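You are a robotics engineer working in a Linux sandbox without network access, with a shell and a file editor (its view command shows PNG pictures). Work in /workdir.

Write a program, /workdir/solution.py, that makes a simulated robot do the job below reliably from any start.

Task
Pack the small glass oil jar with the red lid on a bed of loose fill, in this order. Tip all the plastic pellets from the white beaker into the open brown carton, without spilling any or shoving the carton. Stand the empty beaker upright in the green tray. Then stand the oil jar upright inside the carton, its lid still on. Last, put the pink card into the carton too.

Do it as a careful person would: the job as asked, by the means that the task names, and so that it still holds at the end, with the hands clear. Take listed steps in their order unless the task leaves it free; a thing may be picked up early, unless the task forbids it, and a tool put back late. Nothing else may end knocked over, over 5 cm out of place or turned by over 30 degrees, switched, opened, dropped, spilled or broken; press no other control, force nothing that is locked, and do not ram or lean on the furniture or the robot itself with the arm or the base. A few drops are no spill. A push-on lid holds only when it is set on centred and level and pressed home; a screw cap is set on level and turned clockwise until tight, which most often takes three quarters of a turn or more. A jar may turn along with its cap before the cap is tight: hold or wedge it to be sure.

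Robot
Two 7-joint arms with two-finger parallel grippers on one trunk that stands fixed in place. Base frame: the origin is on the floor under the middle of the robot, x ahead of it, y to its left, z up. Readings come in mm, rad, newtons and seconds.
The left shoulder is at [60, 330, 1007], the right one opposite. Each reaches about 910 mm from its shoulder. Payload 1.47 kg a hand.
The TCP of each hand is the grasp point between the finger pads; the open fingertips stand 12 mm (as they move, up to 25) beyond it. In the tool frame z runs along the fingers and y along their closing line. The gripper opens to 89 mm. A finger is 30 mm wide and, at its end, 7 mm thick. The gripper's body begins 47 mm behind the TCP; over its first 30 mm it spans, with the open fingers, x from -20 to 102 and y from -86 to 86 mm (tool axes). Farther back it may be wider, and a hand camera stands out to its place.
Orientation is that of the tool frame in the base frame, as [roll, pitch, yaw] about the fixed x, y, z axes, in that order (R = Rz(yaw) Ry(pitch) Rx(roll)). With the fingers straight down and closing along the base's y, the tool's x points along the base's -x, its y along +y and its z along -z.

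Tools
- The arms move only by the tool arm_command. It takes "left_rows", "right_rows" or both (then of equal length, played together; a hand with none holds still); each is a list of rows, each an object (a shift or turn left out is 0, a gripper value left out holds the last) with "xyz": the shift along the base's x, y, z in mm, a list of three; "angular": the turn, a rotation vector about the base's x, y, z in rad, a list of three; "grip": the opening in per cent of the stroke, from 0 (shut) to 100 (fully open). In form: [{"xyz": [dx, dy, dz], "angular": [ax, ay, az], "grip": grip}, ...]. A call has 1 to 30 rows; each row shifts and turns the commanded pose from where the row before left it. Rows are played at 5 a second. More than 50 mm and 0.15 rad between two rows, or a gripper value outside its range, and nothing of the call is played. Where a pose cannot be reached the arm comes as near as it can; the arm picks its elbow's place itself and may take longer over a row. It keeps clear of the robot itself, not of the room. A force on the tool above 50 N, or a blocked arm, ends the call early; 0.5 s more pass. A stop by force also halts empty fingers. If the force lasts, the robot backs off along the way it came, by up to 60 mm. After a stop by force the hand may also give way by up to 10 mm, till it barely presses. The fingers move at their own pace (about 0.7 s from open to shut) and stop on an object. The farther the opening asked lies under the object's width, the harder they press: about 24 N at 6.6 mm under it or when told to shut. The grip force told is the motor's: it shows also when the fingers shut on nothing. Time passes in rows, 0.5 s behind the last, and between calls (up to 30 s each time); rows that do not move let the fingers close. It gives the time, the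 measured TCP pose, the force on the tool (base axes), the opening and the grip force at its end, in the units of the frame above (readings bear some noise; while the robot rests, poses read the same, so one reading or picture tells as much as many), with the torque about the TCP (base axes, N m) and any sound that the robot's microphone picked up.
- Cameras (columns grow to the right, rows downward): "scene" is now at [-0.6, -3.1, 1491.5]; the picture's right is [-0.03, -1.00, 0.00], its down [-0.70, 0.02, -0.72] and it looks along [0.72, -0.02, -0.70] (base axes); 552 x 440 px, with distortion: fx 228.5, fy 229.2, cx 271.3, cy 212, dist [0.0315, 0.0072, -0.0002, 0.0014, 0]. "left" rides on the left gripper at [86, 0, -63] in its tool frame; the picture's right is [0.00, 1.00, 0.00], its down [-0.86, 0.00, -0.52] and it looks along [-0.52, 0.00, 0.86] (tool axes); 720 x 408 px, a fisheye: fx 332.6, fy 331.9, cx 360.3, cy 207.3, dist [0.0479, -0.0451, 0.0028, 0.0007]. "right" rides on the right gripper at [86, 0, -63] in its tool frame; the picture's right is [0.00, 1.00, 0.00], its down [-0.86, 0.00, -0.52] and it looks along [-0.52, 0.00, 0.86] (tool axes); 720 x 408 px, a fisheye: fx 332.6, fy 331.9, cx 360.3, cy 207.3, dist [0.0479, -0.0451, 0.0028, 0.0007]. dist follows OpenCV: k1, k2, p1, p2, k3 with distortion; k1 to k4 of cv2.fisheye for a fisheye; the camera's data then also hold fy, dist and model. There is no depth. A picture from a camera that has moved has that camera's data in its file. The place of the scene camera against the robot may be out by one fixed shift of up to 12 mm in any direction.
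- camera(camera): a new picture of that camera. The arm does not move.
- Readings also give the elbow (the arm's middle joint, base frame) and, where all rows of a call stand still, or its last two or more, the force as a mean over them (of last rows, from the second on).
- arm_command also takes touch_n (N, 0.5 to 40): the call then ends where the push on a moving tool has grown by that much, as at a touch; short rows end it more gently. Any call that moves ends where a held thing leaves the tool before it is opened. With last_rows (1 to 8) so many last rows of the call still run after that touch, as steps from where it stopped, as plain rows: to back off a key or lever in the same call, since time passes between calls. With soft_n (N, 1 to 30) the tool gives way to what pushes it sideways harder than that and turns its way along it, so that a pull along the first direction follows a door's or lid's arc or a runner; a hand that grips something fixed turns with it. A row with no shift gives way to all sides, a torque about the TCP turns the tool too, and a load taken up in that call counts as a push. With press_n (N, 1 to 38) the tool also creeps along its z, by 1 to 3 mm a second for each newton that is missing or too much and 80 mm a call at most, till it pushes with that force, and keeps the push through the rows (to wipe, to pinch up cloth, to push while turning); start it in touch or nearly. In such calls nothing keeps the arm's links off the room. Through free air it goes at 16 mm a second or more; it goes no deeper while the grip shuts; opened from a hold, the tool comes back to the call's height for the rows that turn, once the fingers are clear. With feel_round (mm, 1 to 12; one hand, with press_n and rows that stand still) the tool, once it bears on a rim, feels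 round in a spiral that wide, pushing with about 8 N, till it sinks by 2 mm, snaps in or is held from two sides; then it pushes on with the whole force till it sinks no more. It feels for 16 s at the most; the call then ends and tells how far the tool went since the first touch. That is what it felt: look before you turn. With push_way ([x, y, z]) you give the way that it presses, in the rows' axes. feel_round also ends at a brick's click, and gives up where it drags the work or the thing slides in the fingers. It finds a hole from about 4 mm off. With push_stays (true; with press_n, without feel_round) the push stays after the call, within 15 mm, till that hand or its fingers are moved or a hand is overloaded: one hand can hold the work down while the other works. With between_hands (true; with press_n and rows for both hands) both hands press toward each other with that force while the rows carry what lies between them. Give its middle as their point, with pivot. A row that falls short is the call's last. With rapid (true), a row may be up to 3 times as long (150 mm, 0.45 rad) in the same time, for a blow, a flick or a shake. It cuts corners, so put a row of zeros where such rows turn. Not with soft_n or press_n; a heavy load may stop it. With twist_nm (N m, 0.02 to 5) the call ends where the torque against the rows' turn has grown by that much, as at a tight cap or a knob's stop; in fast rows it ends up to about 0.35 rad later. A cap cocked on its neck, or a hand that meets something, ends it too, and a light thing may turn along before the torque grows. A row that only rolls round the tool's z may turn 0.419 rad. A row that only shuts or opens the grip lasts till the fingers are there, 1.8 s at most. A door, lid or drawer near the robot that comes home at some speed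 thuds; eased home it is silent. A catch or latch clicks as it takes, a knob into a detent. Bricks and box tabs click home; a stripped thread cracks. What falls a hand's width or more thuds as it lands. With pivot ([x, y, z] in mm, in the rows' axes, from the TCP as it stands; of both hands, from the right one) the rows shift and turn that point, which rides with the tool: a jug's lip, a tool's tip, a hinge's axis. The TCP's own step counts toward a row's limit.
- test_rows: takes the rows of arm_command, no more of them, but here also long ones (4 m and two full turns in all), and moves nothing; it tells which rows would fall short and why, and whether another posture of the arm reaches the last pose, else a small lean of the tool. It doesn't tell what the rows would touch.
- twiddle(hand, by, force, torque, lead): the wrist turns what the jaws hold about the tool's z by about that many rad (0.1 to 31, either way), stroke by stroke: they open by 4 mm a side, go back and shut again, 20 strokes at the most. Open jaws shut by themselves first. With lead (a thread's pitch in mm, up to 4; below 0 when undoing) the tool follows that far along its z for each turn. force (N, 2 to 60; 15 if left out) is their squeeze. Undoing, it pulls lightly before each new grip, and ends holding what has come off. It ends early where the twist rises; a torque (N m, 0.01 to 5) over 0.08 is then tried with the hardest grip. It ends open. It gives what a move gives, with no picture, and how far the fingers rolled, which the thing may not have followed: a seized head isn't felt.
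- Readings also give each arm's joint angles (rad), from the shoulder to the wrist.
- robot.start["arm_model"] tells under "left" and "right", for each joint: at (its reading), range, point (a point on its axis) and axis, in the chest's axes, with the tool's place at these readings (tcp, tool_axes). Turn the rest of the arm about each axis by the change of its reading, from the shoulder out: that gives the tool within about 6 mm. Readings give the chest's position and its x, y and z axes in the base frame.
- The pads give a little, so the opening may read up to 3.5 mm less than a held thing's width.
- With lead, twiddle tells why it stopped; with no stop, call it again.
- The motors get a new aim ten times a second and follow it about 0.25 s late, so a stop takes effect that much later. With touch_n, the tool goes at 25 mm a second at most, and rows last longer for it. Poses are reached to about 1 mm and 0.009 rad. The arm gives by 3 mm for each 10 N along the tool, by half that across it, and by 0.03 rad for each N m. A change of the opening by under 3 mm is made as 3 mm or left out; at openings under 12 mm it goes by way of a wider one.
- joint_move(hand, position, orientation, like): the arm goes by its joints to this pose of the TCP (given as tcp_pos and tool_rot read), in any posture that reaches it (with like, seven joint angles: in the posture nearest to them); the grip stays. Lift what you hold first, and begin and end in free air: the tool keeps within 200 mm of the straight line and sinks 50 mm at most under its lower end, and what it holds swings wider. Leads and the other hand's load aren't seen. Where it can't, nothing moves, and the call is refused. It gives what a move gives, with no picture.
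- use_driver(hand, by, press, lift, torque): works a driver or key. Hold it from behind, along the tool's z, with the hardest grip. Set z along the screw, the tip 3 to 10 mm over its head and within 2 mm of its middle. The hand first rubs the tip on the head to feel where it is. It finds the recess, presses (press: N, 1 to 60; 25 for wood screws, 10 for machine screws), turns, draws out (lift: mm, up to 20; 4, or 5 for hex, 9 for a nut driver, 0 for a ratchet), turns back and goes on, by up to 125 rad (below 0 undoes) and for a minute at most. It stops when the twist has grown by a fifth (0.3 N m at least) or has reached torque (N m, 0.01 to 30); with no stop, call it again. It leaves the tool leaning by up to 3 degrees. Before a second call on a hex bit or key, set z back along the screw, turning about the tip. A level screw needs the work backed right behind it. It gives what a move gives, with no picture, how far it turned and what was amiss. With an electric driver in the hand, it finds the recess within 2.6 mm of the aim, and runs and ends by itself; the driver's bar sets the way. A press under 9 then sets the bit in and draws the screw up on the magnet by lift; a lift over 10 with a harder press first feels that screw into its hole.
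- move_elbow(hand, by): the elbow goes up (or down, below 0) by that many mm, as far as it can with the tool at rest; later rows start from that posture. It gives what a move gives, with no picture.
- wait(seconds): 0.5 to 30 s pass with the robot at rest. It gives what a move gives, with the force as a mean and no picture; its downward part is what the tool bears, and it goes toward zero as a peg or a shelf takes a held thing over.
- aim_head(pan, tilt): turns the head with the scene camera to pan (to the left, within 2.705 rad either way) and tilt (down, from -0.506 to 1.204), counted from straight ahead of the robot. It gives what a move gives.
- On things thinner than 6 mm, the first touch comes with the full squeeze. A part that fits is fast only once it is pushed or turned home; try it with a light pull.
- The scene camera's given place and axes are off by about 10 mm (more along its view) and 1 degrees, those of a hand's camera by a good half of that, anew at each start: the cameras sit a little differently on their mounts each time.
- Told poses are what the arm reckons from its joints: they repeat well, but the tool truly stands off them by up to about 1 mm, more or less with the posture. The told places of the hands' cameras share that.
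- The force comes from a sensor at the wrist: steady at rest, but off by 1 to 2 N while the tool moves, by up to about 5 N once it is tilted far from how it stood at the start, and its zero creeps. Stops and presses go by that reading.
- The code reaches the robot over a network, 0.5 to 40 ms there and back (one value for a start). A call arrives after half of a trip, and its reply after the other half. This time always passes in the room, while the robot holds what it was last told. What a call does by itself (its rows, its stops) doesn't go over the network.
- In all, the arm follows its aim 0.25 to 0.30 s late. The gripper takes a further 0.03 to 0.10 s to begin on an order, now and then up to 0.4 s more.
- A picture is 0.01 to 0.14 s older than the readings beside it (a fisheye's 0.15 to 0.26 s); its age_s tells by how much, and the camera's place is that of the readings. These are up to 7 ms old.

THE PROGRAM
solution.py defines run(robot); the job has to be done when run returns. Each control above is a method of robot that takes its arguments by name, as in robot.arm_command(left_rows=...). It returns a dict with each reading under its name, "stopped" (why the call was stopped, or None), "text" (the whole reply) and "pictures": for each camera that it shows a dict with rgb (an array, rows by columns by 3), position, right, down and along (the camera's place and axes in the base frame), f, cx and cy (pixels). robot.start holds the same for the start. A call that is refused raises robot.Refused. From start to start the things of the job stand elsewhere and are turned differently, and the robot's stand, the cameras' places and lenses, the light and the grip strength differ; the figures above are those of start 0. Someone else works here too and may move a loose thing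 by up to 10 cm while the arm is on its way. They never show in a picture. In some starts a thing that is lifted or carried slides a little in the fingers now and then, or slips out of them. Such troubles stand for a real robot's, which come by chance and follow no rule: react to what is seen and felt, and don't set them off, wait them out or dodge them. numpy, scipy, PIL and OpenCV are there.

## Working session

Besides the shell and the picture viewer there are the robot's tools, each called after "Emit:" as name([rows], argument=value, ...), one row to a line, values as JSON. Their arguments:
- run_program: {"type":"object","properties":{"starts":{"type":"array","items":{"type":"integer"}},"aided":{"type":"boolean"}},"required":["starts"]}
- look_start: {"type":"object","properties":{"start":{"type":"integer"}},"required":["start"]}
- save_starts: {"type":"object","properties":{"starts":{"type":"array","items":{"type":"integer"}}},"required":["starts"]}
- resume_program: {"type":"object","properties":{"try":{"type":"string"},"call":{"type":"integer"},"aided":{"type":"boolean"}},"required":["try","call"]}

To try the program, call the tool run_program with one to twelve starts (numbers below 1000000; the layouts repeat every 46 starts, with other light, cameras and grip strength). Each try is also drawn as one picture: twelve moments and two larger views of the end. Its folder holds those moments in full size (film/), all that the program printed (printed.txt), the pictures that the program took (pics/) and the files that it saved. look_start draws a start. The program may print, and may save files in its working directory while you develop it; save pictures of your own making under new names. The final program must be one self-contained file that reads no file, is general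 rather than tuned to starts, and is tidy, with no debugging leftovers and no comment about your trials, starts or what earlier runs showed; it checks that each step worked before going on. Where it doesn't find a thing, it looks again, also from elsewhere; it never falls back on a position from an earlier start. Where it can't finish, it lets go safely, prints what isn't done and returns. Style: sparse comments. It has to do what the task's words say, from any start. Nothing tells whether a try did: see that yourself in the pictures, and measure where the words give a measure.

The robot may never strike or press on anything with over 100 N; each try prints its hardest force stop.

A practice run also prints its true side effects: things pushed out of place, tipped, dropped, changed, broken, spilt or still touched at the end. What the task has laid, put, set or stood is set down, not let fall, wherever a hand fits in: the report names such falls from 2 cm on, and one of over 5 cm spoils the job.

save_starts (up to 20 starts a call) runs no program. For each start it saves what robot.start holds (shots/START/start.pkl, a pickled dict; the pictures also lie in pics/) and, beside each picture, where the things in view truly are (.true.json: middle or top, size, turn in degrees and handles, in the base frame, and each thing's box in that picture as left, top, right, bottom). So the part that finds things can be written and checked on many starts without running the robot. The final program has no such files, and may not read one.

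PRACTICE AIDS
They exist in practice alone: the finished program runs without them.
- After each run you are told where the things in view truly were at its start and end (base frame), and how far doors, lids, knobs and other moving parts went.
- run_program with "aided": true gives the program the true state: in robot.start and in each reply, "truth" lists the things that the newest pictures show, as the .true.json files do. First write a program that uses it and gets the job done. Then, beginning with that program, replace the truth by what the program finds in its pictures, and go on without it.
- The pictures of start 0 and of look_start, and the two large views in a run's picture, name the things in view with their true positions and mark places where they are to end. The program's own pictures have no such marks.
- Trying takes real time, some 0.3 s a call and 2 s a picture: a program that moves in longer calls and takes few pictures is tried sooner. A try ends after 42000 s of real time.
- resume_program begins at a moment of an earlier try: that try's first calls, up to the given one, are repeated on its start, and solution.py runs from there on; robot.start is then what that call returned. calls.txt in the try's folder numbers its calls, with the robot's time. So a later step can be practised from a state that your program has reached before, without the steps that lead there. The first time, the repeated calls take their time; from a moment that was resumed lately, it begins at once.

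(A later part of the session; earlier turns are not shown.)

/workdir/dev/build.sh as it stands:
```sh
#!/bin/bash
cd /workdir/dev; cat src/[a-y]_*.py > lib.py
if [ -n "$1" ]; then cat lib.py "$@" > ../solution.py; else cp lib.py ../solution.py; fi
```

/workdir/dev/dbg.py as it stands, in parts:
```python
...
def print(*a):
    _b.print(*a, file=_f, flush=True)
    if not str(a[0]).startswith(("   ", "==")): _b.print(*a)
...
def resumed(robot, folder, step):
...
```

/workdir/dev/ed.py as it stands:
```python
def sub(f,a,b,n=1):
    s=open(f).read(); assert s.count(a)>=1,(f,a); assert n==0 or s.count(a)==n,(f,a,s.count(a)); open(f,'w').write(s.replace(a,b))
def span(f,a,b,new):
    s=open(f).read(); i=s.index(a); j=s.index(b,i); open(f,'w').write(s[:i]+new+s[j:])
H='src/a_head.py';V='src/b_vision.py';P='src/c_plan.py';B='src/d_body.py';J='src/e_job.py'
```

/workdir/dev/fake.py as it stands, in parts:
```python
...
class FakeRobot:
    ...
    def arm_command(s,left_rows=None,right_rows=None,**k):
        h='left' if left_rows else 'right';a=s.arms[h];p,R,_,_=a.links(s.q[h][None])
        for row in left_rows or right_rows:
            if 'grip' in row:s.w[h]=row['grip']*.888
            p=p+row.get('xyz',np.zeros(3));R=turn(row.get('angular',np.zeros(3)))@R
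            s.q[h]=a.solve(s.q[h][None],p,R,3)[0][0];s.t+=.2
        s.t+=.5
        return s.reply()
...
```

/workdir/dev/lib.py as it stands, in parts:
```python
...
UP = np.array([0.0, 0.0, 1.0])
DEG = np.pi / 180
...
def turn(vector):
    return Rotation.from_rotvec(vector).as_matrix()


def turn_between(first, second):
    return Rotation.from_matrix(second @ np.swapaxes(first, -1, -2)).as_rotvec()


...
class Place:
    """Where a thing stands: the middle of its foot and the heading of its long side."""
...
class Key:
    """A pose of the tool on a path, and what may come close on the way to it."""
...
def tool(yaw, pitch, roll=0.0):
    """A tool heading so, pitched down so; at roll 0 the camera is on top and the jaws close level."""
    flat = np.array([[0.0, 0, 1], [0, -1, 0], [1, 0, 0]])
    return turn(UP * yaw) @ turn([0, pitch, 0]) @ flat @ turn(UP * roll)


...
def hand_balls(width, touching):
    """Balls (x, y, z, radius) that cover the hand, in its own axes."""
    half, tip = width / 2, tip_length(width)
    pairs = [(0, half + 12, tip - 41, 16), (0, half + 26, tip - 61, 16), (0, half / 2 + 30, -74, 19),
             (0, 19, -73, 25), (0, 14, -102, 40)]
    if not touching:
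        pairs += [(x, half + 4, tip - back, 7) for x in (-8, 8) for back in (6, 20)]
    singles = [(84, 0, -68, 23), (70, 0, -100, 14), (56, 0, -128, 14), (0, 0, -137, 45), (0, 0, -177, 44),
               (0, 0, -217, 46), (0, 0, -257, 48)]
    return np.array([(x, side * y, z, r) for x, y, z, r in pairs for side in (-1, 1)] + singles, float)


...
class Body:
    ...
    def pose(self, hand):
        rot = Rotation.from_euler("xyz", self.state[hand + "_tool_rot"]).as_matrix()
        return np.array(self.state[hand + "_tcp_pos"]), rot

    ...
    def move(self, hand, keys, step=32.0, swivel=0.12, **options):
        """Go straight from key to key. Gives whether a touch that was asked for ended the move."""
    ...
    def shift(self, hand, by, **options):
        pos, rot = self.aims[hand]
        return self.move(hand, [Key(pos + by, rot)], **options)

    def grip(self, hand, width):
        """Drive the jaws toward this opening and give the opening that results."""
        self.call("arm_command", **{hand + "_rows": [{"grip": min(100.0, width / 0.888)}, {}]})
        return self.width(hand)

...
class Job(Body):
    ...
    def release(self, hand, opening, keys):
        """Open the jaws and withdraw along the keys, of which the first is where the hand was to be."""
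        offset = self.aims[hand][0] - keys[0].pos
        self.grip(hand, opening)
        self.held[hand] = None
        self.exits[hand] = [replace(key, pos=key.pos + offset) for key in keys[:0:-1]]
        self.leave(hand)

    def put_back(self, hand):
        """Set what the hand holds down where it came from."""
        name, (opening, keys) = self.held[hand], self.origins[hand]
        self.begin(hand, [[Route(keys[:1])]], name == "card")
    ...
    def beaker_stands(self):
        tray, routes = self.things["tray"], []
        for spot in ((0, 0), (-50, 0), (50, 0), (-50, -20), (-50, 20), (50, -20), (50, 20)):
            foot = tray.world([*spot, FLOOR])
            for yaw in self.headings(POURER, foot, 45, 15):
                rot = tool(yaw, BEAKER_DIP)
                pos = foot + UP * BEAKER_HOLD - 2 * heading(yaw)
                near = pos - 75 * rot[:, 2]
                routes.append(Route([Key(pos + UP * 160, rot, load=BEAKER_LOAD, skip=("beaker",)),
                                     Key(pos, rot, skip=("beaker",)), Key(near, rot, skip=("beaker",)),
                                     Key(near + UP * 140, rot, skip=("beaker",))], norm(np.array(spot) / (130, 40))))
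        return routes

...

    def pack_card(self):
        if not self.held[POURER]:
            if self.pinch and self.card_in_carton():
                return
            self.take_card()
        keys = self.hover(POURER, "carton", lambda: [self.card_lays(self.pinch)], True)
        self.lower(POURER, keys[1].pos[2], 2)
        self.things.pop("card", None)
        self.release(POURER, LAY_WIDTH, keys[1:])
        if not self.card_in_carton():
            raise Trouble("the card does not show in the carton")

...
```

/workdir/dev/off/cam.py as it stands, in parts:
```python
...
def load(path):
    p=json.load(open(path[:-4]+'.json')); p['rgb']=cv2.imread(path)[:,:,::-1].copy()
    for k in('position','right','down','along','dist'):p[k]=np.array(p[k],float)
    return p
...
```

View /workdir/dev/o.png

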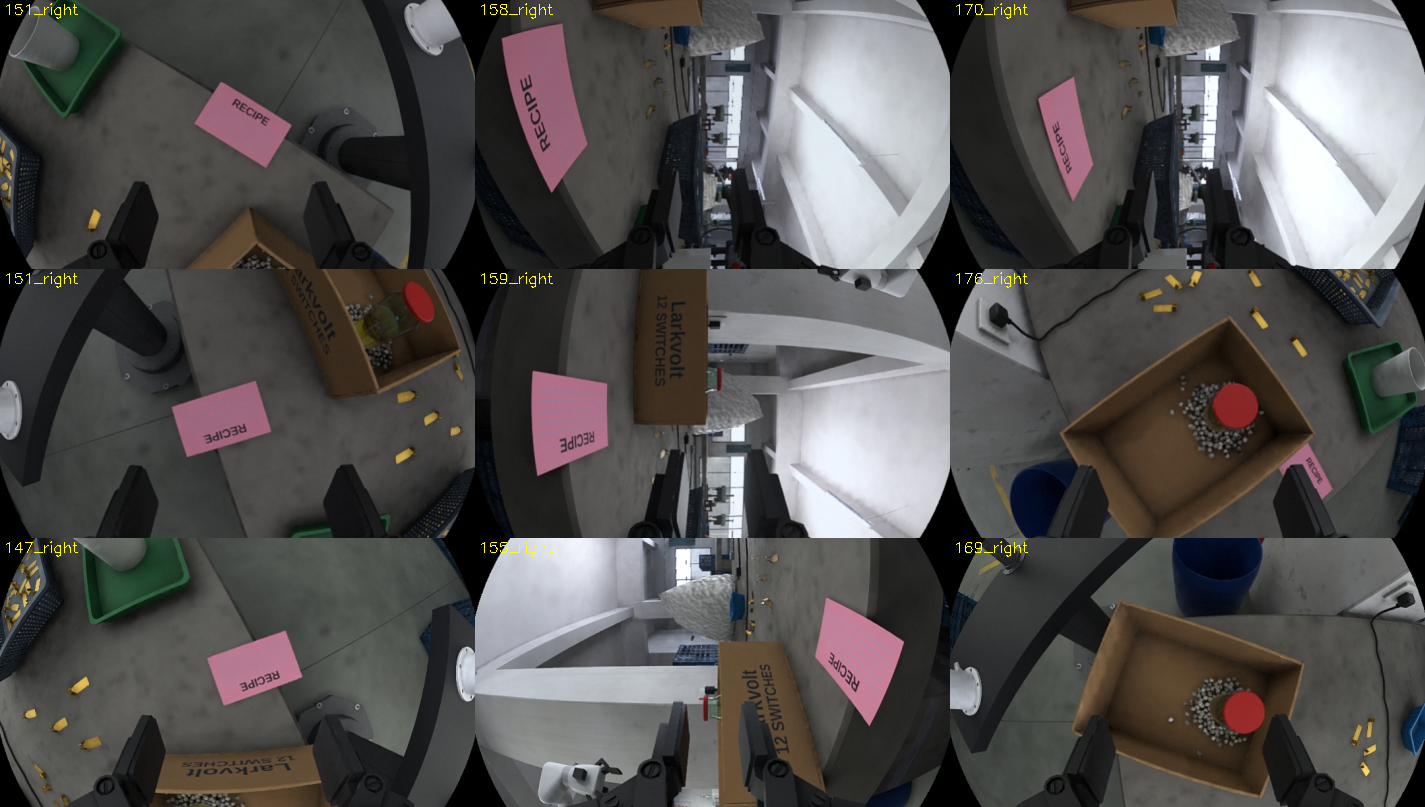

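```bash
cd /workdir/dev; cat t20.py; cat fake.py
```

```text
from fake import *
import sys,time
np.set_printoptions(precision=1,suppress=True,linewidth=200)
log=[]
_b=Body.begin
def begin(self,hand,stages,free=True):
    t=time.time();best=self.plan(hand,stages,free)
    if not best:raise Trouble('no way '+str([len(s) for s in stages])+sys._getframe(1).f_code.co_name)
    keys=best[3][0].keys;a=self.arms[hand];room=self.room(hand)
    q=(self.posture(hand) if best[1] is None else best[1])[None];gap=99
    for k in keys:
        p,R,_,_=a.links(q);n=8
        for i in range(1,n+1):
            q,_=a.solve(q,p+(k.pos-p)*i/n,turn(turn_between(R,k.rot)*i/n)@R,3);gap=min(gap,a.gaps(q,k,room).min())
    if len(keys)>1:log.append(f'{best[0]:.1f}/{gap:.0f}'+('' if best[1] is None else 'j'))
    if best[1] is None:self.move(hand,keys[:1])
    elif not self.transfer(hand,best[1],keys[0]):log.append('NOSWING');return begin(self,hand,stages,free)
    return keys
Body.begin=begin
def one(s,shake=0):
    j=setup(s);log.clear();R,L='right','left';rng=np.random.default_rng(s+shake);t=time.time()
    try:
        j.stand_by(R,j.bench.world([400,200,0]));j.stand_by(L,j.bench.world([200,250,0]))
        log.append('grasp');k=j.begin(R,[j.beaker_grasps(),j.pours(),j.beaker_stands()]);j.move(R,k[1:]);j.held[R]='beaker'
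        log.append('pour');k=j.begin(R,[j.pours(),j.beaker_stands()],False);j.move(R,k[1:])
        tilt=k[3].rot@k[0].rot.T@UP;c=j.things['carton'];bed=c.local(k[3].pos+tilt*(58+POUR_THROW));j.bed=level(bed,13)
        j.stand_by(L,j.things['tray'].pos)
        log.append('stand');k=j.begin(R,[j.beaker_stands()]);j.move(R,k[1:]);j.held[R]=None;j.things['beaker']=Place(level(k[1].pos,724))
        j.stand_by(R,c.pos)
        log.append('jar');k=j.begin(L,j.jar_stages());j.move(L,k[1:]);j.held[L]='jar';log.append(str(np.array(j.jar_grasp)/DEG))
        k=j.begin(L,[j.jar_stands(*j.jar_grasp)],False);j.move(L,k[1:]);j.held[L]=None;j.things['jar']=Place(c.world(j.bed))
        j.stand_by(L,c.pos)
        if shake:
            while True:
                c0=j.things['card'];c=Place(c0.pos+heading(rng.uniform(0,7))*rng.uniform(50,100),c0.yaw);pts=c.world(grid(Place(np.zeros(3)),np.linspace(-63,63,9),np.linspace(-38,38,7)).reshape(-1,3))
                if j.bench.local(c.pos)[1]>15 and j.bench.local(c.pos)[0]>40 and box(j.things['carton'],CARTON)(pts).min()>8 and box(j.things['tray'],TRAY)(pts).min()>8 and j.room(R)['basket'](pts).min()>8:break
            j.things['card']=c;c=j.things['carton']
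        log.append('slide');j.grip(R,0);c0=j.things['card'];k=j.begin(R,[j.choose_slide()]);j.move(R,k[1:]);c1=Place(c0.pos+level(k[-2].pos-k[2].pos,0)+6*heading(45*DEG),c0.yaw)
        log.append(f'{j.bench.local(c0.pos)[:2].round()}>{j.bench.local(c1.pos)[0]:.0f} th{wrap(c0.yaw-j.bench.yaw,np.pi)/DEG:.0f} lean{np.arccos(min(1,-k[0].rot[2,2]))/DEG:.0f}')
        p=j.choose_pinch(c1);log.append(f'pinch{p.kind[0]:.0f},{p.kind[2]},{p.kind[3]} dr{p.draw:.0f}');k=j.begin(R,[[p]]);j.move(R,k[1:]);j.grip(R,0);j.held[R]='card'
        log.append('lay');j.robot.trail=[];t1=j.robot.t;k=j.begin(R,[j.card_lays(p)]);log.append(f'out{max([0]+[j.room(R)["bench"](level(x,0)) for x in j.robot.trail]):.0f} {j.robot.t-t1:.0f}s');j.move(R,k[1:]);log.append(f'h{(k[1].rot@turn([0,-p.kind[3]*DEG,0]))[2,2]*-p.kind[0]:.0f}>{k[2].pos[2]-724-4-24:.0f}')
    except Trouble as e:log.append('FAIL '+str(e))
    print(s,*log,f'{j.robot.t:.0f}s cpu {time.time()-t:.0f}',flush=True)
if __name__=='__main__':
    for s in eval(sys.argv[1]):one(s,int(sys.argv[2]) if len(sys.argv)>2 else 0)
"""Kinematic stand-in: perfect sight, no physics."""
import lib;from lib import *;import cam
N={'carton':'packing carton','tray':'tray','card':'lot card','jar':'oil jar','beaker':'pellet beaker'}
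class FakeRobot:
    class Refused(Exception):pass
    def __init__(s,n):
        s.start=cam.start(n);s.arms={h:Arm(s.start,h) for h in OTHER};s.q={h:np.array(s.start[h+'_joint angles']) for h in OTHER};s.w={h:88.8 for h in OTHER};s.t=0;s.trail=[]
    def reply(s,**k):
        r=dict(stopped=None,text='',t=s.t);r.update(k)
        for h in OTHER:
            p,R,_,_=s.arms[h].links(s.q[h][None]);r[h+'_tcp_pos']=p[0];r[h+'_tool_rot']=Rotation.from_matrix(R[0]).as_euler('xyz');r[h+'_joint angles']=s.q[h];r[h+'_gripper_width']=s.w[h]
        s.trail.append(r['right_tcp_pos'])
        return r
    def wait(s,seconds):s.t+=seconds;return s.reply()
    def joint_move(s,hand,position,orientation,like):
        s.t+=abs(s.q[hand]-like).max()/.75+.5;s.q[hand]=np.array(like);return s.reply()
    def arm_command(s,left_rows=None,right_rows=None,**k):
        h='left' if left_rows else 'right';a=s.arms[h];p,R,_,_=a.links(s.q[h][None])
        for row in left_rows or right_rows:
            if 'grip' in row:s.w[h]=row['grip']*.888
            p=p+row.get('xyz',np.zeros(3));R=turn(row.get('angular',np.zeros(3)))@R
            s.q[h]=a.solve(s.q[h][None],p,R,3)[0][0];s.t+=.2
        s.t+=.5
        return s.reply()
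def setup(n):
    r=FakeRobot(n);j=Job(r);T=cam.truth(n);j.leeway=float(__import__('os').environ.get('LEE',12))
    b=find_bench(View(r.start['pictures']['scene']));ax,ay=heading(-45*DEG),heading(45*DEG)
    y=round((b.world([300,0,0])@ay+10-35)/50)*50+35;x=round((b.world([0,250,0])@ax+20-13)/50)*50+13
    for t in cam.alltruth(n):
        if t['name']=='brass contact' and abs(t['yaw']+142)<1.5:d=np.array(t['centre'])-(742,64,727);x=113+d@ax;y=235+d@ay
    j.bench=Place(level(x*ax+y*ay,720),-45*DEG)
    j.things={k:Place(level(T[v]['centre'],720),0. if k in('jar','beaker') else T[v]['yaw']*DEG,3.) for k,v in N.items()}
    return j
```

```bash
cd /workdir/dev; cat > e6.py <<'EOF'
from ed import *
sub(P,'''    singles = [(84, 0, -68, 23), (70, 0, -100, 14), (56, 0, -128, 14), (0, 0, -137, 45), (0, 0, -177, 44),
               (0, 0, -217, 46), (0, 0, -257, 48)]''','''    singles = [(84, 0, -68, 23), (70, 0, -100, 14), (56, 0, -128, 14), (-22, 0, -120, 31), (0, 0, -137, 45),
               (0, 0, -177, 44), (0, 0, -217, 46), (0, 0, -257, 48)]''')
sub(J,'''        offset = self.aims[hand][0] - keys[0].pos
        self.grip(hand, opening)
        self.held[hand] = None
        self.exits[hand] = [replace(key, pos=key.pos + offset) for key in keys[:0:-1]]
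''','''        offset = self.aims[hand][0] - keys[0].pos
        if offset[2] < -3:
            offset[2] = 0
        else:
            keys = keys[1:]
        self.grip(hand, opening)
        self.held[hand] = None
        self.exits[hand] = [replace(key, pos=key.pos + offset) for key in keys[::-1]]
''')
sub(J,"for spot in ((0, 0), (-50, 0), (50, 0), (-50, -20), (-50, 20), (50, -20), (50, 20)):","for spot in product((0, -45, 45), (0, -15, 15)):")
sub('fake.py',"    j.bench=Place(","    import pickle;BT=pickle.load(open('bench_truth.pkl','rb'));BT.update({15:(113,285),12:(164,235),0:(112,235)});u,v=BT[n%46];x,y=round((u-112)/50)*50+112,round((v-235)/50)*50+235\n    j.bench=Place(")
EOF
python e6.py; ./build.sh dbg.py; (OMP_NUM_THREADS=1 python t20.py "range(0,46,2)" > a.txt &  OMP_NUM_THREADS=1 python t20.py "range(1,46,2)" > b.txt; wait); cat a.txt b.txt | sort -n | cut -c1-230
```

```text
0 grasp 0.9/30j pour 0.5/29 stand 0.3/21 jar 0.2/25 [ 90. 180.] 0.1/28 slide 0.1/38 [451.  38.]>451 th4 lean0 pinch76,90,0 dr15 2.9/32j lay 1.7/12 out0 6s h70>42 101s cpu 17
1 grasp 0.9/33j pour 0.4/29 stand 0.3/22 jar 0.2/25 [70.  0.] 0.1/28 slide 0.3/25 [308.  65.]>350 th-90 lean0 pinch127,-90,15 dr0 3.3/39j lay 2.6/14j out0 6s h112>76 102s cpu 24
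2 grasp 1.0/33j pour 0.5/27 stand 0.2/22 jar 2.3/8j [ 70. 180.] 0.1/27 slide 0.1/53 [397.  92.]>397 th8 lean0 pinch76,90,0 dr14 2.9/32j lay 1.7/12 out0 5s h70>42 110s cpu 18
3 grasp 0.8/30j pour 0.4/33 stand 0.2/22 jar 0.4/25j [ 90. 180.] 0.1/28 slide 0.1/38 [343.  41.]>475 th-24 lean0 pinch76,-90,0 dr8 2.8/33j lay 2.0/12j out0 7s h70>42 105s cpu 21
4 grasp 1.0/33j pour 0.6/28 stand 0.4/28 jar 1.2/15j [ 70. 180.] 0.1/27 slide 0.1/52 [532.  97.]>532 th78 lean0 pinch127,90,0 dr0 3.2/35j lay 2.4/14 out0 5s h112>76 108s cpu 22
5 grasp 2.0/25j pour 1.4/15 stand 0.2/22 jar 0.3/25 [90.  0.] 0.1/28 slide 0.1/39 [443.  68.]>443 th43 lean0 pinch76,90,15 dr4 3.6/32j lay 2.8/5j out13 4s h70>26 103s cpu 19
6 grasp 0.9/33j pour 0.4/28 stand 0.2/24 jar 0.1/25 [ 90. 180.] 0.0/28 slide 0.2/24 [353.  70.]>500 th73 lean0 pinch127,-90,0 dr0 2.7/40j lay 2.0/15j out0 6s h112>58 104s cpu 26
7 grasp 0.8/30j pour 0.3/31 stand 0.1/24 jar 0.2/25 [90.  0.] 0.1/27 slide 0.1/47 [438.  59.]>400 th29 lean0 pinch76,90,0 dr7 2.9/30j lay 1.9/12 out0 6s h70>42 100s cpu 19
8 grasp 1.7/33j pour 1.3/16 stand 0.1/24 jar 0.2/25 [90.  0.] 0.1/28 slide 0.1/36 [280.  70.]>400 th60 lean0 pinch127,-90,30 dr0 3.5/38j lay 2.7/14j out0 6s h112>76 108s cpu 23
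9 grasp 1.1/33j pour 0.6/30 stand 0.5/26 jar 0.2/25 [70.  0.] 0.1/27 slide 0.1/42 [408.  58.]>408 th-62 lean0 pinch127,-90,0 dr10 2.1/33 lay 1.6/16 out0 6s h112>58 104s cpu 26
10 grasp 1.8/33j pour 1.3/15 stand 0.1/24 jar 0.4/25j [ 90. 180.] 0.0/28 slide 0.1/39 [332.  44.]>332 th0 lean0 pinch76,-90,0 dr16 2.9/31j lay 2.0/12j out0 6s h70>42 103s cpu 21
11 grasp 1.8/24j pour 1.2/16 stand 0.1/24 jar 0.5/19 [ 90. 180.] 0.0/28 slide 0.1/35 [308.  65.]>375 th-90 lean0 pinch127,90,0 dr0 3.0/39j lay 2.1/19j out0 5s h112>76 101s cpu 20
12 grasp 1.1/32j pour 0.6/28 stand 0.4/28 jar 0.2/25 [ 90. 180.] 0.1/28 slide 0.1/48 [410.  66.]>410 th20 lean0 pinch76,90,0 dr10 2.8/33j lay 1.7/12 out0 6s h70>42 103s cpu 17
13 grasp 0.7/33j pour 0.3/29 stand 0.1/24 jar 0.2/25 [ 90. 180.] 0.1/28 slide 0.1/43 [374.  86.]>400 th-6 lean0 pinch76,-90,0 dr15 3.0/32j lay 2.5/9j out0 6s h70>42 100s cpu 22
14 grasp 0.8/33j pour 0.3/30 stand 0.2/24 jar 0.2/25 [70.  0.] 0.1/28 slide 0.1/40 [354.  49.]>354 th82 lean0 pinch127,-90,0 dr0 2.7/40j lay 1.7/16 out0 6s h112>58 104s cpu 21
15 grasp 1.8/26j pour 1.3/15 stand 0.1/24 jar 0.2/25 [70.  0.] 0.1/28 slide 0.1/42 [352.  61.]>400 th62 lean0 pinch127,-90,15 dr0 3.5/38j lay 2.7/13j out0 6s h112>76 110s cpu 23
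16 grasp 0.9/30j pour 0.4/25 stand 0.2/24 jar 0.2/25 [90.  0.] 0.1/27 slide 0.1/42 [438.  49.]>438 th20 lean0 pinch76,90,0 dr10 2.8/33j lay 2.1/12j out0 4s h70>42 101s cpu 21
17 grasp 0.8/33j pour 0.3/29 stand 0.1/24 jar 0.2/25 [70.  0.] 0.1/28 slide 0.1/39 [355.  59.]>355 th-42 lean0 pinch127,90,30 dr5 3.0/33 lay 2.3/14 out0 4s h112>76 99s cpu 22
18 grasp 0.8/33j pour 0.3/29 stand 0.2/24 jar 0.2/25 [70.  0.] 0.1/28 slide 0.1/46 [434.  58.]>434 th21 lean0 pinch76,90,0 dr9 3.0/33j lay 1.9/12 out0 5s h70>42 100s cpu 18
19 grasp 1.1/33j pour 0.6/29 stand 0.5/25 jar 0.1/25 [ 90. 180.] 0.0/28 slide 0.2/36 [273. 159.]>273 th-85 lean0 pinch127,-90,30 dr0 3.3/36j lay 2.6/14j out0 5s h112>76 102s cpu 25
20 grasp 0.8/33j pour 0.3/29 stand 0.1/24 jar 0.2/25 [70.  0.] 0.1/28 slide 0.1/42 [369.  61.]>369 th-87 lean0 pinch127,90,0 dr0 3.2/40j lay 2.2/17 out0 6s h112>76 102s cpu 23
21 grasp 0.8/28j pour 0.3/28 stand 0.1/24 jar 0.5/25j [ 90. 180.] 0.1/28 slide 0.1/39 [432.  68.]>432 th-53 lean0 pinch127,-90,0 dr19 2.8/32 lay 2.6/14j out30 5s h112>76 104s cpu 28
22 grasp 0.9/32j pour 0.5/28 stand 0.3/21 jar 0.4/25j [ 90. 180.] 0.1/28 slide 0.2/53 [392. 215.]>392 th-3 lean0 pinch76,-90,0 dr16 2.9/31j lay 2.1/12j out0 8s h70>42 106s cpu 23
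23 grasp 0.7/33j pour 0.4/29 stand 0.2/22 jar 0.2/25 [70.  0.] 0.1/28 slide 0.4/52 [307.  65.]>350 th-90 lean22 pinch127,-90,15 dr0 2.5/39 lay 2.6/14j out0 6s h112>76 95s cpu 30
24 grasp 1.7/33j pour 1.2/16 stand 0.2/24 jar 0.2/25 [ 90. 180.] 0.1/28 slide 0.1/46 [247.  51.]>500 th-30 lean0 pinch76,-90,0 dr7 2.6/28j lay 2.0/12j out0 7s h70>42 105s cpu 25
25 grasp 1.1/32j pour 0.6/29 stand 0.4/27 jar 0.1/25 [ 90. 180.] 0.1/28 slide 0.1/43 [408.  50.]>408 th26 lean0 pinch76,90,0 dr8 2.8/33j lay 1.9/12j out0 4s h70>42 99s cpu 19
26 grasp 0.8/33j pour 0.3/30 stand 0.1/24 jar 0.2/25 [90.  0.] 0.0/28 slide 0.1/41 [359.  73.]>359 th-90 lean0 pinch127,-90,30 dr0 3.2/38j lay 2.6/14j out60 6s h112>76 100s cpu 23
27 grasp 0.4/32 pour 0.3/30 stand 0.1/24 jar 0.2/23 [70.  0.] 0.0/28 slide 0.1/36 [250.  63.]>350 th75 lean0 pinch127,-90,30 dr0 3.3/40j lay 2.6/14j out49 7s h112>76 92s cpu 26
28 grasp 0.8/32 pour 0.6/28 stand 0.4/28 jar 0.2/25 [90.  0.] 0.1/28 slide 0.1/60 [342. 151.]>342 th-83 lean0 pinch127,-90,30 dr0 2.5/35 lay 2.6/14j out0 5s h112>76 91s cpu 26
29 grasp 0.8/33j pour 0.3/29 stand 0.2/24 jar 0.2/25 [90.  0.] 0.1/28 slide 0.4/35 [367. 245.]>425 th10 lean22 pinch76,90,0 dr13 3.0/33j lay 1.7/12 out0 6s h70>42 105s cpu 29
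30 grasp 0.8/29j pour 0.3/32 stand 0.2/23 jar 0.2/25 [70.  0.] 0.1/28 slide 0.1/40 [354.  67.]>354 th-4 lean0 pinch76,-90,0 dr15 2.9/32j lay 2.0/12j out0 6s h70>42 104s cpu 20
31 grasp 0.8/33j pour 0.3/30 stand 0.1/24 jar 0.2/25 [70.  0.] 0.1/28 slide 0.1/42 [342.  90.]>342 th79 lean0 pinch127,-90,30 dr0 3.2/40j lay 2.6/14j out44 6s h112>76 102s cpu 22
32 grasp 0.8/33j pour 0.3/30 stand 0.2/24 jar 0.5/25j [ 70. 180.] 0.1/28 slide 0.1/44 [367.  68.]>400 th88 lean0 pinch127,-90,0 dr0 2.7/32j lay 1.9/16j out0 4s h112>58 105s cpu 21
33 grasp 0.8/29j pour 0.3/32 stand 0.1/24 jar 0.1/25 [ 90. 180.] 0.0/28 slide 0.2/31 [308.  65.]>375 th-90 lean0 pinch127,-90,0 dr0 3.0/39j lay 2.0/17 out0 6s h112>76 101s cpu 20
34 grasp 1.7/33j pour 1.2/16 stand 0.1/24 jar 0.2/25 [70.  0.] 0.1/28 slide 0.1/35 [265.  32.]>300 th12 lean0 pinch76,90,0 dr12 3.4/33j lay 2.0/12j out0 4s h70>42 108s cpu 19
35 grasp 0.8/33j pour 0.3/30 stand 0.1/24 jar 0.2/25 [90.  0.] 0.1/28 slide 0.1/36 [335. 119.]>335 th83 lean0 pinch127,-90,15 dr0 3.3/40j lay 2.6/14j out0 7s h112>76 104s cpu 23
36 grasp 1.7/29j pour 1.2/15 stand 0.1/24 jar 0.2/25 [ 90. 180.] 0.1/28 slide 0.1/43 [431.  48.]>431 th18 lean0 pinch76,90,0 dr10 2.3/33 lay 1.9/12 out0 4s h70>42 99s cpu 16
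37 grasp 0.8/33j pour 0.3/31 stand 0.1/24 jar 0.2/25 [ 90. 180.] 0.0/28 slide 0.1/45 [349.  44.]>349 th15 lean0 pinch76,90,0 dr11 2.9/33j lay 1.7/12 out0 6s h70>42 101s cpu 19
38 grasp 0.8/32j pour 0.3/32 stand 0.2/24 jar 0.1/25 [90.  0.] 0.0/27 slide 0.1/43 [430.  39.]>475 th-23 lean0 pinch76,-90,0 dr9 2.8/33j lay 2.0/12j out46 6s h70>42 102s cpu 19
39 grasp 1.8/25j pour 1.3/16 stand 0.2/23 jar 0.7/19 [50.  0.] 0.2/22 slide 0.1/42 [471.  98.]>471 th6 lean0 pinch76,90,0 dr15 2.7/32j lay 1.9/12 out0 4s h70>42 100s cpu 20
40 grasp 1.6/33j pour 1.1/23 stand 0.6/22 jar 0.2/25 [70.  0.] 0.1/26 slide 0.2/23 [151.  82.]>300 th11 lean0 pinch76,90,0 dr13 2.9/33j lay 2.0/12j out0 5s h70>42 105s cpu 20
41 grasp 1.0/29j pour 0.5/27 stand 0.1/24 jar 0.7/25j [ 70. 180.] 0.2/27 slide 0.1/28 [156.  38.]>275 th20 lean0 pinch76,90,15 dr7 3.9/26j lay 2.8/5j out0 5s h70>26 114s cpu 19
42 grasp 1.8/33j pour 1.2/16 stand 0.1/24 jar 0.2/25 [90.  0.] 0.0/28 slide 0.2/31 [308.  65.]>425 th-90 lean0 pinch127,90,0 dr0 2.7/39j lay 1.8/19 out0 4s h112>76 102s cpu 20
43 grasp 1.9/31j pour 1.4/16 stand 0.3/21 jar 0.2/25 [90.  0.] 0.1/27 slide 0.1/39 [412.  56.]>412 th10 lean0 pinch76,90,0 dr13 2.6/33j lay 1.8/12 out0 4s h70>42 102s cpu 14
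44 grasp 0.9/33j pour 0.3/32 stand 0.2/24 jar 0.2/25 [90.  0.] 0.1/28 slide 0.1/41 [308.  65.]>308 th-90 lean0 pinch127,-90,30 dr0 3.3/38j lay 2.6/14j out40 6s h112>76 103s cpu 21
45 grasp 0.8/27j pour 0.3/31 stand 0.1/24 jar 0.2/25 [70.  0.] 0.0/28 slide 0.6/34 [368. 246.]>400 th9 lean22 pinch76,90,0 dr13 2.9/33j lay 2.1/12j out0 7s h70>42 105s cpu 23
```

```bash
cd /workdir/dev; sed -n '176,204p' ../runs/039_start106/calls.txt | tr '\n' ';'; cat > x15.py <<'EOF'

def run(robot):
    np.set_printoptions(precision=1, suppress=True)
    def rep(r, tag):
        _b.print(tag, r["t"], r.get("stopped"), r["right_tcp_pos"], r["right_tool_rot"], r["right_gripper_width"], r["right_force"], r["right_ft_torque"], [(t["name"], t["centre"], t.get("tilt"), t.get("yaw")) for t in r.get("truth") or [] if t["name"] in ("lot card", "packing carton")])
    rep(robot.start, "start")
    rep(robot.camera(camera="right"), "cam")
    rep(robot.camera(camera="left"), "cam")
    rep(robot.arm_command(right_rows=[{"grip": 22 / .888}, {}]), "open")
    rep(robot.camera(camera="right"), "cam")
EOF
./build.sh dbg.py x15.py
```

```text
176 306.8 s joint_move;177 308.1 s joint_move;178 309.1 s wait;179 309.1 s camera;180 311.8 s arm_command;181 315.3 s arm_command;182 316.6 s arm_command;183 317.8 s arm_command;184 320.5 s arm_command;185 327.2 s arm_command;186 328.2 s wait;187 328.3 s camera;188 331.0 s arm_command;189 336.2 s arm_command;190 337.4 s arm_command;191 341.3 s arm_command;192 344.2 s arm_command;193 345.7 s arm_command;194 347.6 s arm_command;195 348.7 s wait;196 348.7 s camera;197 350.6 s joint_move;198 352.3 s joint_move;199 353.9 s joint_move;200 355.6 s joint_move;201 356.6 s wait;202 356.6 s camera;203 357.9 s wait;204 358.0 s camera;
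```

Emit:
resume_program(try="039_start106", call=189, aided=true)

```text
start 106: the program crashed; ended at 336 s after 1 calls; force stops 0; side effects: lot card is still touched; picture: runs/042_start106/film.png
truly, at the start (base frame, mm): pellet beaker middle [718.0, -117.0, 785.0], turned -5.0 degrees; packing carton middle [491.0, 39.0, 780.0], turned 22.0 degrees; tray middle [816.0, -322.0, 737.0], turned -53.0 degrees; oil jar middle [752.0, 328.0, 782.0], turned -52.0 degrees; lot card middle [566.0, -164.0, 721.0], turned 37.0 degrees
truly, at the end (base frame, mm): pellet beaker middle [823.0, -320.0, 789.0], turned -31.0 degrees; packing carton middle [491.0, 39.0, 780.0], turned 22.0 degrees; tray middle [816.0, -322.0, 737.0], turned -53.0 degrees; oil jar middle [550.0, 69.0, 798.0], turned -51.0 degrees; lot card middle [424.0, -14.0, 783.0], turned -149.0 degrees; lid middle [551.0, 70.0, 864.0], turned -51.0 degrees; brass contact middle [778.0, 28.0, 727.0], turned -142.0 degrees; brass contact middle [827.0, -63.0, 727.0], turned -134.0 degrees; brass contact middle [863.0, 28.0, 727.0], turned -135.0 degrees
start 336.2 stopped in row 23 (right hand): the force on the tool changed by as much as was asked; the commanded pose now lies on the row's line, as far along as the tool got [452.7, -13.5, 833.5] [-2.651, -0.002, 1.948] 2.4 [-0.1, 0.3, 0.3] [-0.06, 0.05, 0.05] [('packing carton', [491.0, 39.0, 780.0], 0, 22.0), ('lot card', [424.0, -14.0, 783.0], 62, -149.0)]
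Traceback (most recent call last):
  File "solution.py", line 1644, in run
    rep(robot.camera(camera="right"), "cam")
    ~~~^^^^^^^^^^^^^^^^^^^^^^^^^^^^^^^^^^^^^
  File "solution.py", line 1642, in rep
    _b.print(tag, r["t"], r.get("stopped"), r["right_tcp_pos"], r["right_tool_rot"], r["right_gripper_width"], r["right_force"], r["right_ft_torque"], [(t["name"], t["centre"], t.get("tilt"), t.get("yaw")) for t in r.get("truth") or [] if t["name"] in ("lot card", "packing carton")])
                  ~^^^^^
KeyError: 't'
```

```bash
cd /workdir/dev; grep -n "release card" -B3 ../runs/040_start103/dbg.txt | cut -c1-150; cat > x15.py <<'EOF'

def run(robot):
    job = resumed(robot, "040_start103", "pack_card")
    h = "right"
    def rep(tag):
        r = job.state
        _b.print(tag, job.pose(h)[0], r["right_force"], [(t["centre"], t.get("tilt")) for t in r.get("truth") or [] if t["name"] in ("lot card",)])
    rep("start")
    pos, rot = job.pose(h)
    square = rot @ turn([0, -30 * DEG, 0]); yaw = np.arctan2(square[1, 2], square[0, 2])
    steep = tool(yaw, 85 * DEG, -90 * DEG) @ turn([0, 15 * DEG, 0])
    clear = np.array([502.0, 171.0, 828.0])
    job.grip(h, 22); rep("open")
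    n = 12
    for i in range(1, n + 1):
        job.move(h, [Key(pos + (clear - pos) * i / n, turn(turn_between(rot, steep) * i / n) @ rot)], step=4, swivel=0.04); rep(i)
    for i in range(4):
        job.shift(h, UP * 5, step=4); rep("up")
    job.shift(h, UP * 150)
EOF
./build.sh dbg.py x15.py
```

```text
104-   look 140 t=247 from [ 317.  380. 1213.] carton [-1.5  3.1] jar [-0.3 -0.5] tilt1
105-   stop 142 arm_command stopped in row 25 (right hand): TOUCH [([1.0, 0.8, 0.0], [-0.11, 0.16, 0.16], [537.2, 202.3, 831.7])]
106-   rise card 0.8
107:   release card [([537.0, 202.0, 831.0], 50), ([502.0, 171.0, 828.0], 74), ([502.0, 171.0, 1028.0], 74)]
```

Emit:
resume_program(try="040_start103", call=142, aided=true)

```text
start 103: the program ran to its end; ended at 272 s after 18 calls; force stops 0; side effects: none; picture: runs/043_start103/film.png
truly, at the start (base frame, mm): pellet beaker middle [695.0, -46.0, 785.0], turned 45.0 degrees; packing carton middle [570.0, 151.0, 780.0], turned -42.0 degrees; tray middle [781.0, -280.0, 737.0], turned 120.0 degrees; oil jar middle [614.0, 405.0, 782.0], turned 84.0 degrees; lot card middle [509.0, -85.0, 721.0], turned -135.0 degrees
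truly, at the end (base frame, mm): pellet beaker middle [785.0, -278.0, 789.0], turned 4.0 degrees; packing carton middle [570.0, 151.0, 780.0], turned -42.0 degrees; tray middle [781.0, -280.0, 737.0], turned 120.0 degrees; oil jar middle [607.0, 104.0, 798.0], turned 54.0 degrees; lot card middle [532.0, 214.0, 732.0], turned -130.0 degrees; lid middle [606.0, 104.0, 864.0], turned 54.0 degrees; brass contact middle [802.0, 252.0, 727.0], turned 102.0 degrees; work lamp plug middle [677.0, 525.0, 860.0], turned 45.0 degrees; brass contact middle [827.0, 64.0, 727.0], turned -135.0 degrees; brass contact middle [830.0, 291.0, 727.0], turned -54.0 degrees; brass contact middle [792.0, -28.0, 727.0], turned -134.0 degrees
start [537.5 202.3 831.8] [1.0, 0.8, 0.0] [([547.0, 230.0, 781.0], 62)]
open [537.5 202.3 831.8] [1.0, 1.0, -0.6] [([544.0, 227.0, 778.0], 57)]
1 [534.1 199.3 831.8] [0.8, 0.7, -1.0] [([542.0, 225.0, 777.0], 55)]
2 [531.  196.1 831. ] [0.7, 1.0, -0.7] [([542.0, 224.0, 775.0], 53)]
3 [528.  194.1 831.3] [0.8, 1.2, -0.4] [([541.0, 223.0, 774.0], 52)]
4 [525.  190.9 831. ] [0.7, 0.7, -0.7] [([540.0, 221.0, 773.0], 49)]
5 [522.1 188.9 830.3] [1.0, 0.6, -0.4] [([539.0, 221.0, 771.0], 47)]
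6 [519.3 186.5 830. ] [0.5, 0.7, -0.5] [([538.0, 220.0, 769.0], 45)]
7 [516.6 183.8 829.4] [0.7, 0.5, -0.5] [([539.0, 220.0, 766.0], 41)]
8 [512.8 181.2 829.2] [0.8, 0.2, -0.5] [([536.0, 218.0, 749.0], 22)]
9 [510.3 178.  829.3] [0.6, 0.7, -0.3] [([534.0, 214.0, 732.0], 12)]
10 [507.6 175.8 828.9] [0.4, 0.5, -0.2] [([532.0, 214.0, 732.0], 11)]
11 [504.1 173.2 828. ] [0.5, 0.4, -0.4] [([532.0, 214.0, 732.0], 11)]
12 [501.6 170.6 828.6] [0.3, 0.4, -0.1] [([532.0, 214.0, 732.0], 11)]
up [501.3 170.5 833.2] [0.4, 0.3, 0.0] [([532.0, 214.0, 732.0], 11)]
up [501.1 170.7 837.9] [0.3, 0.3, -0.2] [([532.0, 214.0, 732.0], 11)]
up [501.  170.5 842.9] [0.2, 0.2, -0.2] [([532.0, 214.0, 732.0], 11)]
up [500.9 170.7 848. ] [0.4, 0.3, -0.2] [([532.0, 214.0, 732.0], 11)]
```

```bash
cd /workdir/dev && ./build.sh && wc -l ../solution.py && grep -n "open(\|truth\|dbg" ../solution.py; diff sol_039.py ../solution.py
```

```text
1547 ../solution.py
426,427c426,427
<     singles = [(84, 0, -68, 23), (70, 0, -100, 14), (56, 0, -128, 14), (0, 0, -137, 45), (0, 0, -177, 44),
<                (0, 0, -217, 46), (0, 0, -257, 48)]
---
>     singles = [(84, 0, -68, 23), (70, 0, -100, 14), (56, 0, -128, 14), (-22, 0, -120, 31), (0, 0, -137, 45),
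>                (0, 0, -177, 44), (0, 0, -217, 46), (0, 0, -257, 48)]
1027a1028,1031
>         if offset[2] < -3:
>             offset[2] = 0
>         else:
>             keys = keys[1:]
1030c1034
<         self.exits[hand] = [replace(key, pos=key.pos + offset) for key in keys[:0:-1]]
---
>         self.exits[hand] = [replace(key, pos=key.pos + offset) for key in keys[::-1]]
1081c1085
<         for spot in ((0, 0), (-50, 0), (50, 0), (-50, -20), (-50, 20), (50, -20), (50, 20)):
---
>         for spot in product((0, -45, 45), (0, -15, 15)):
```

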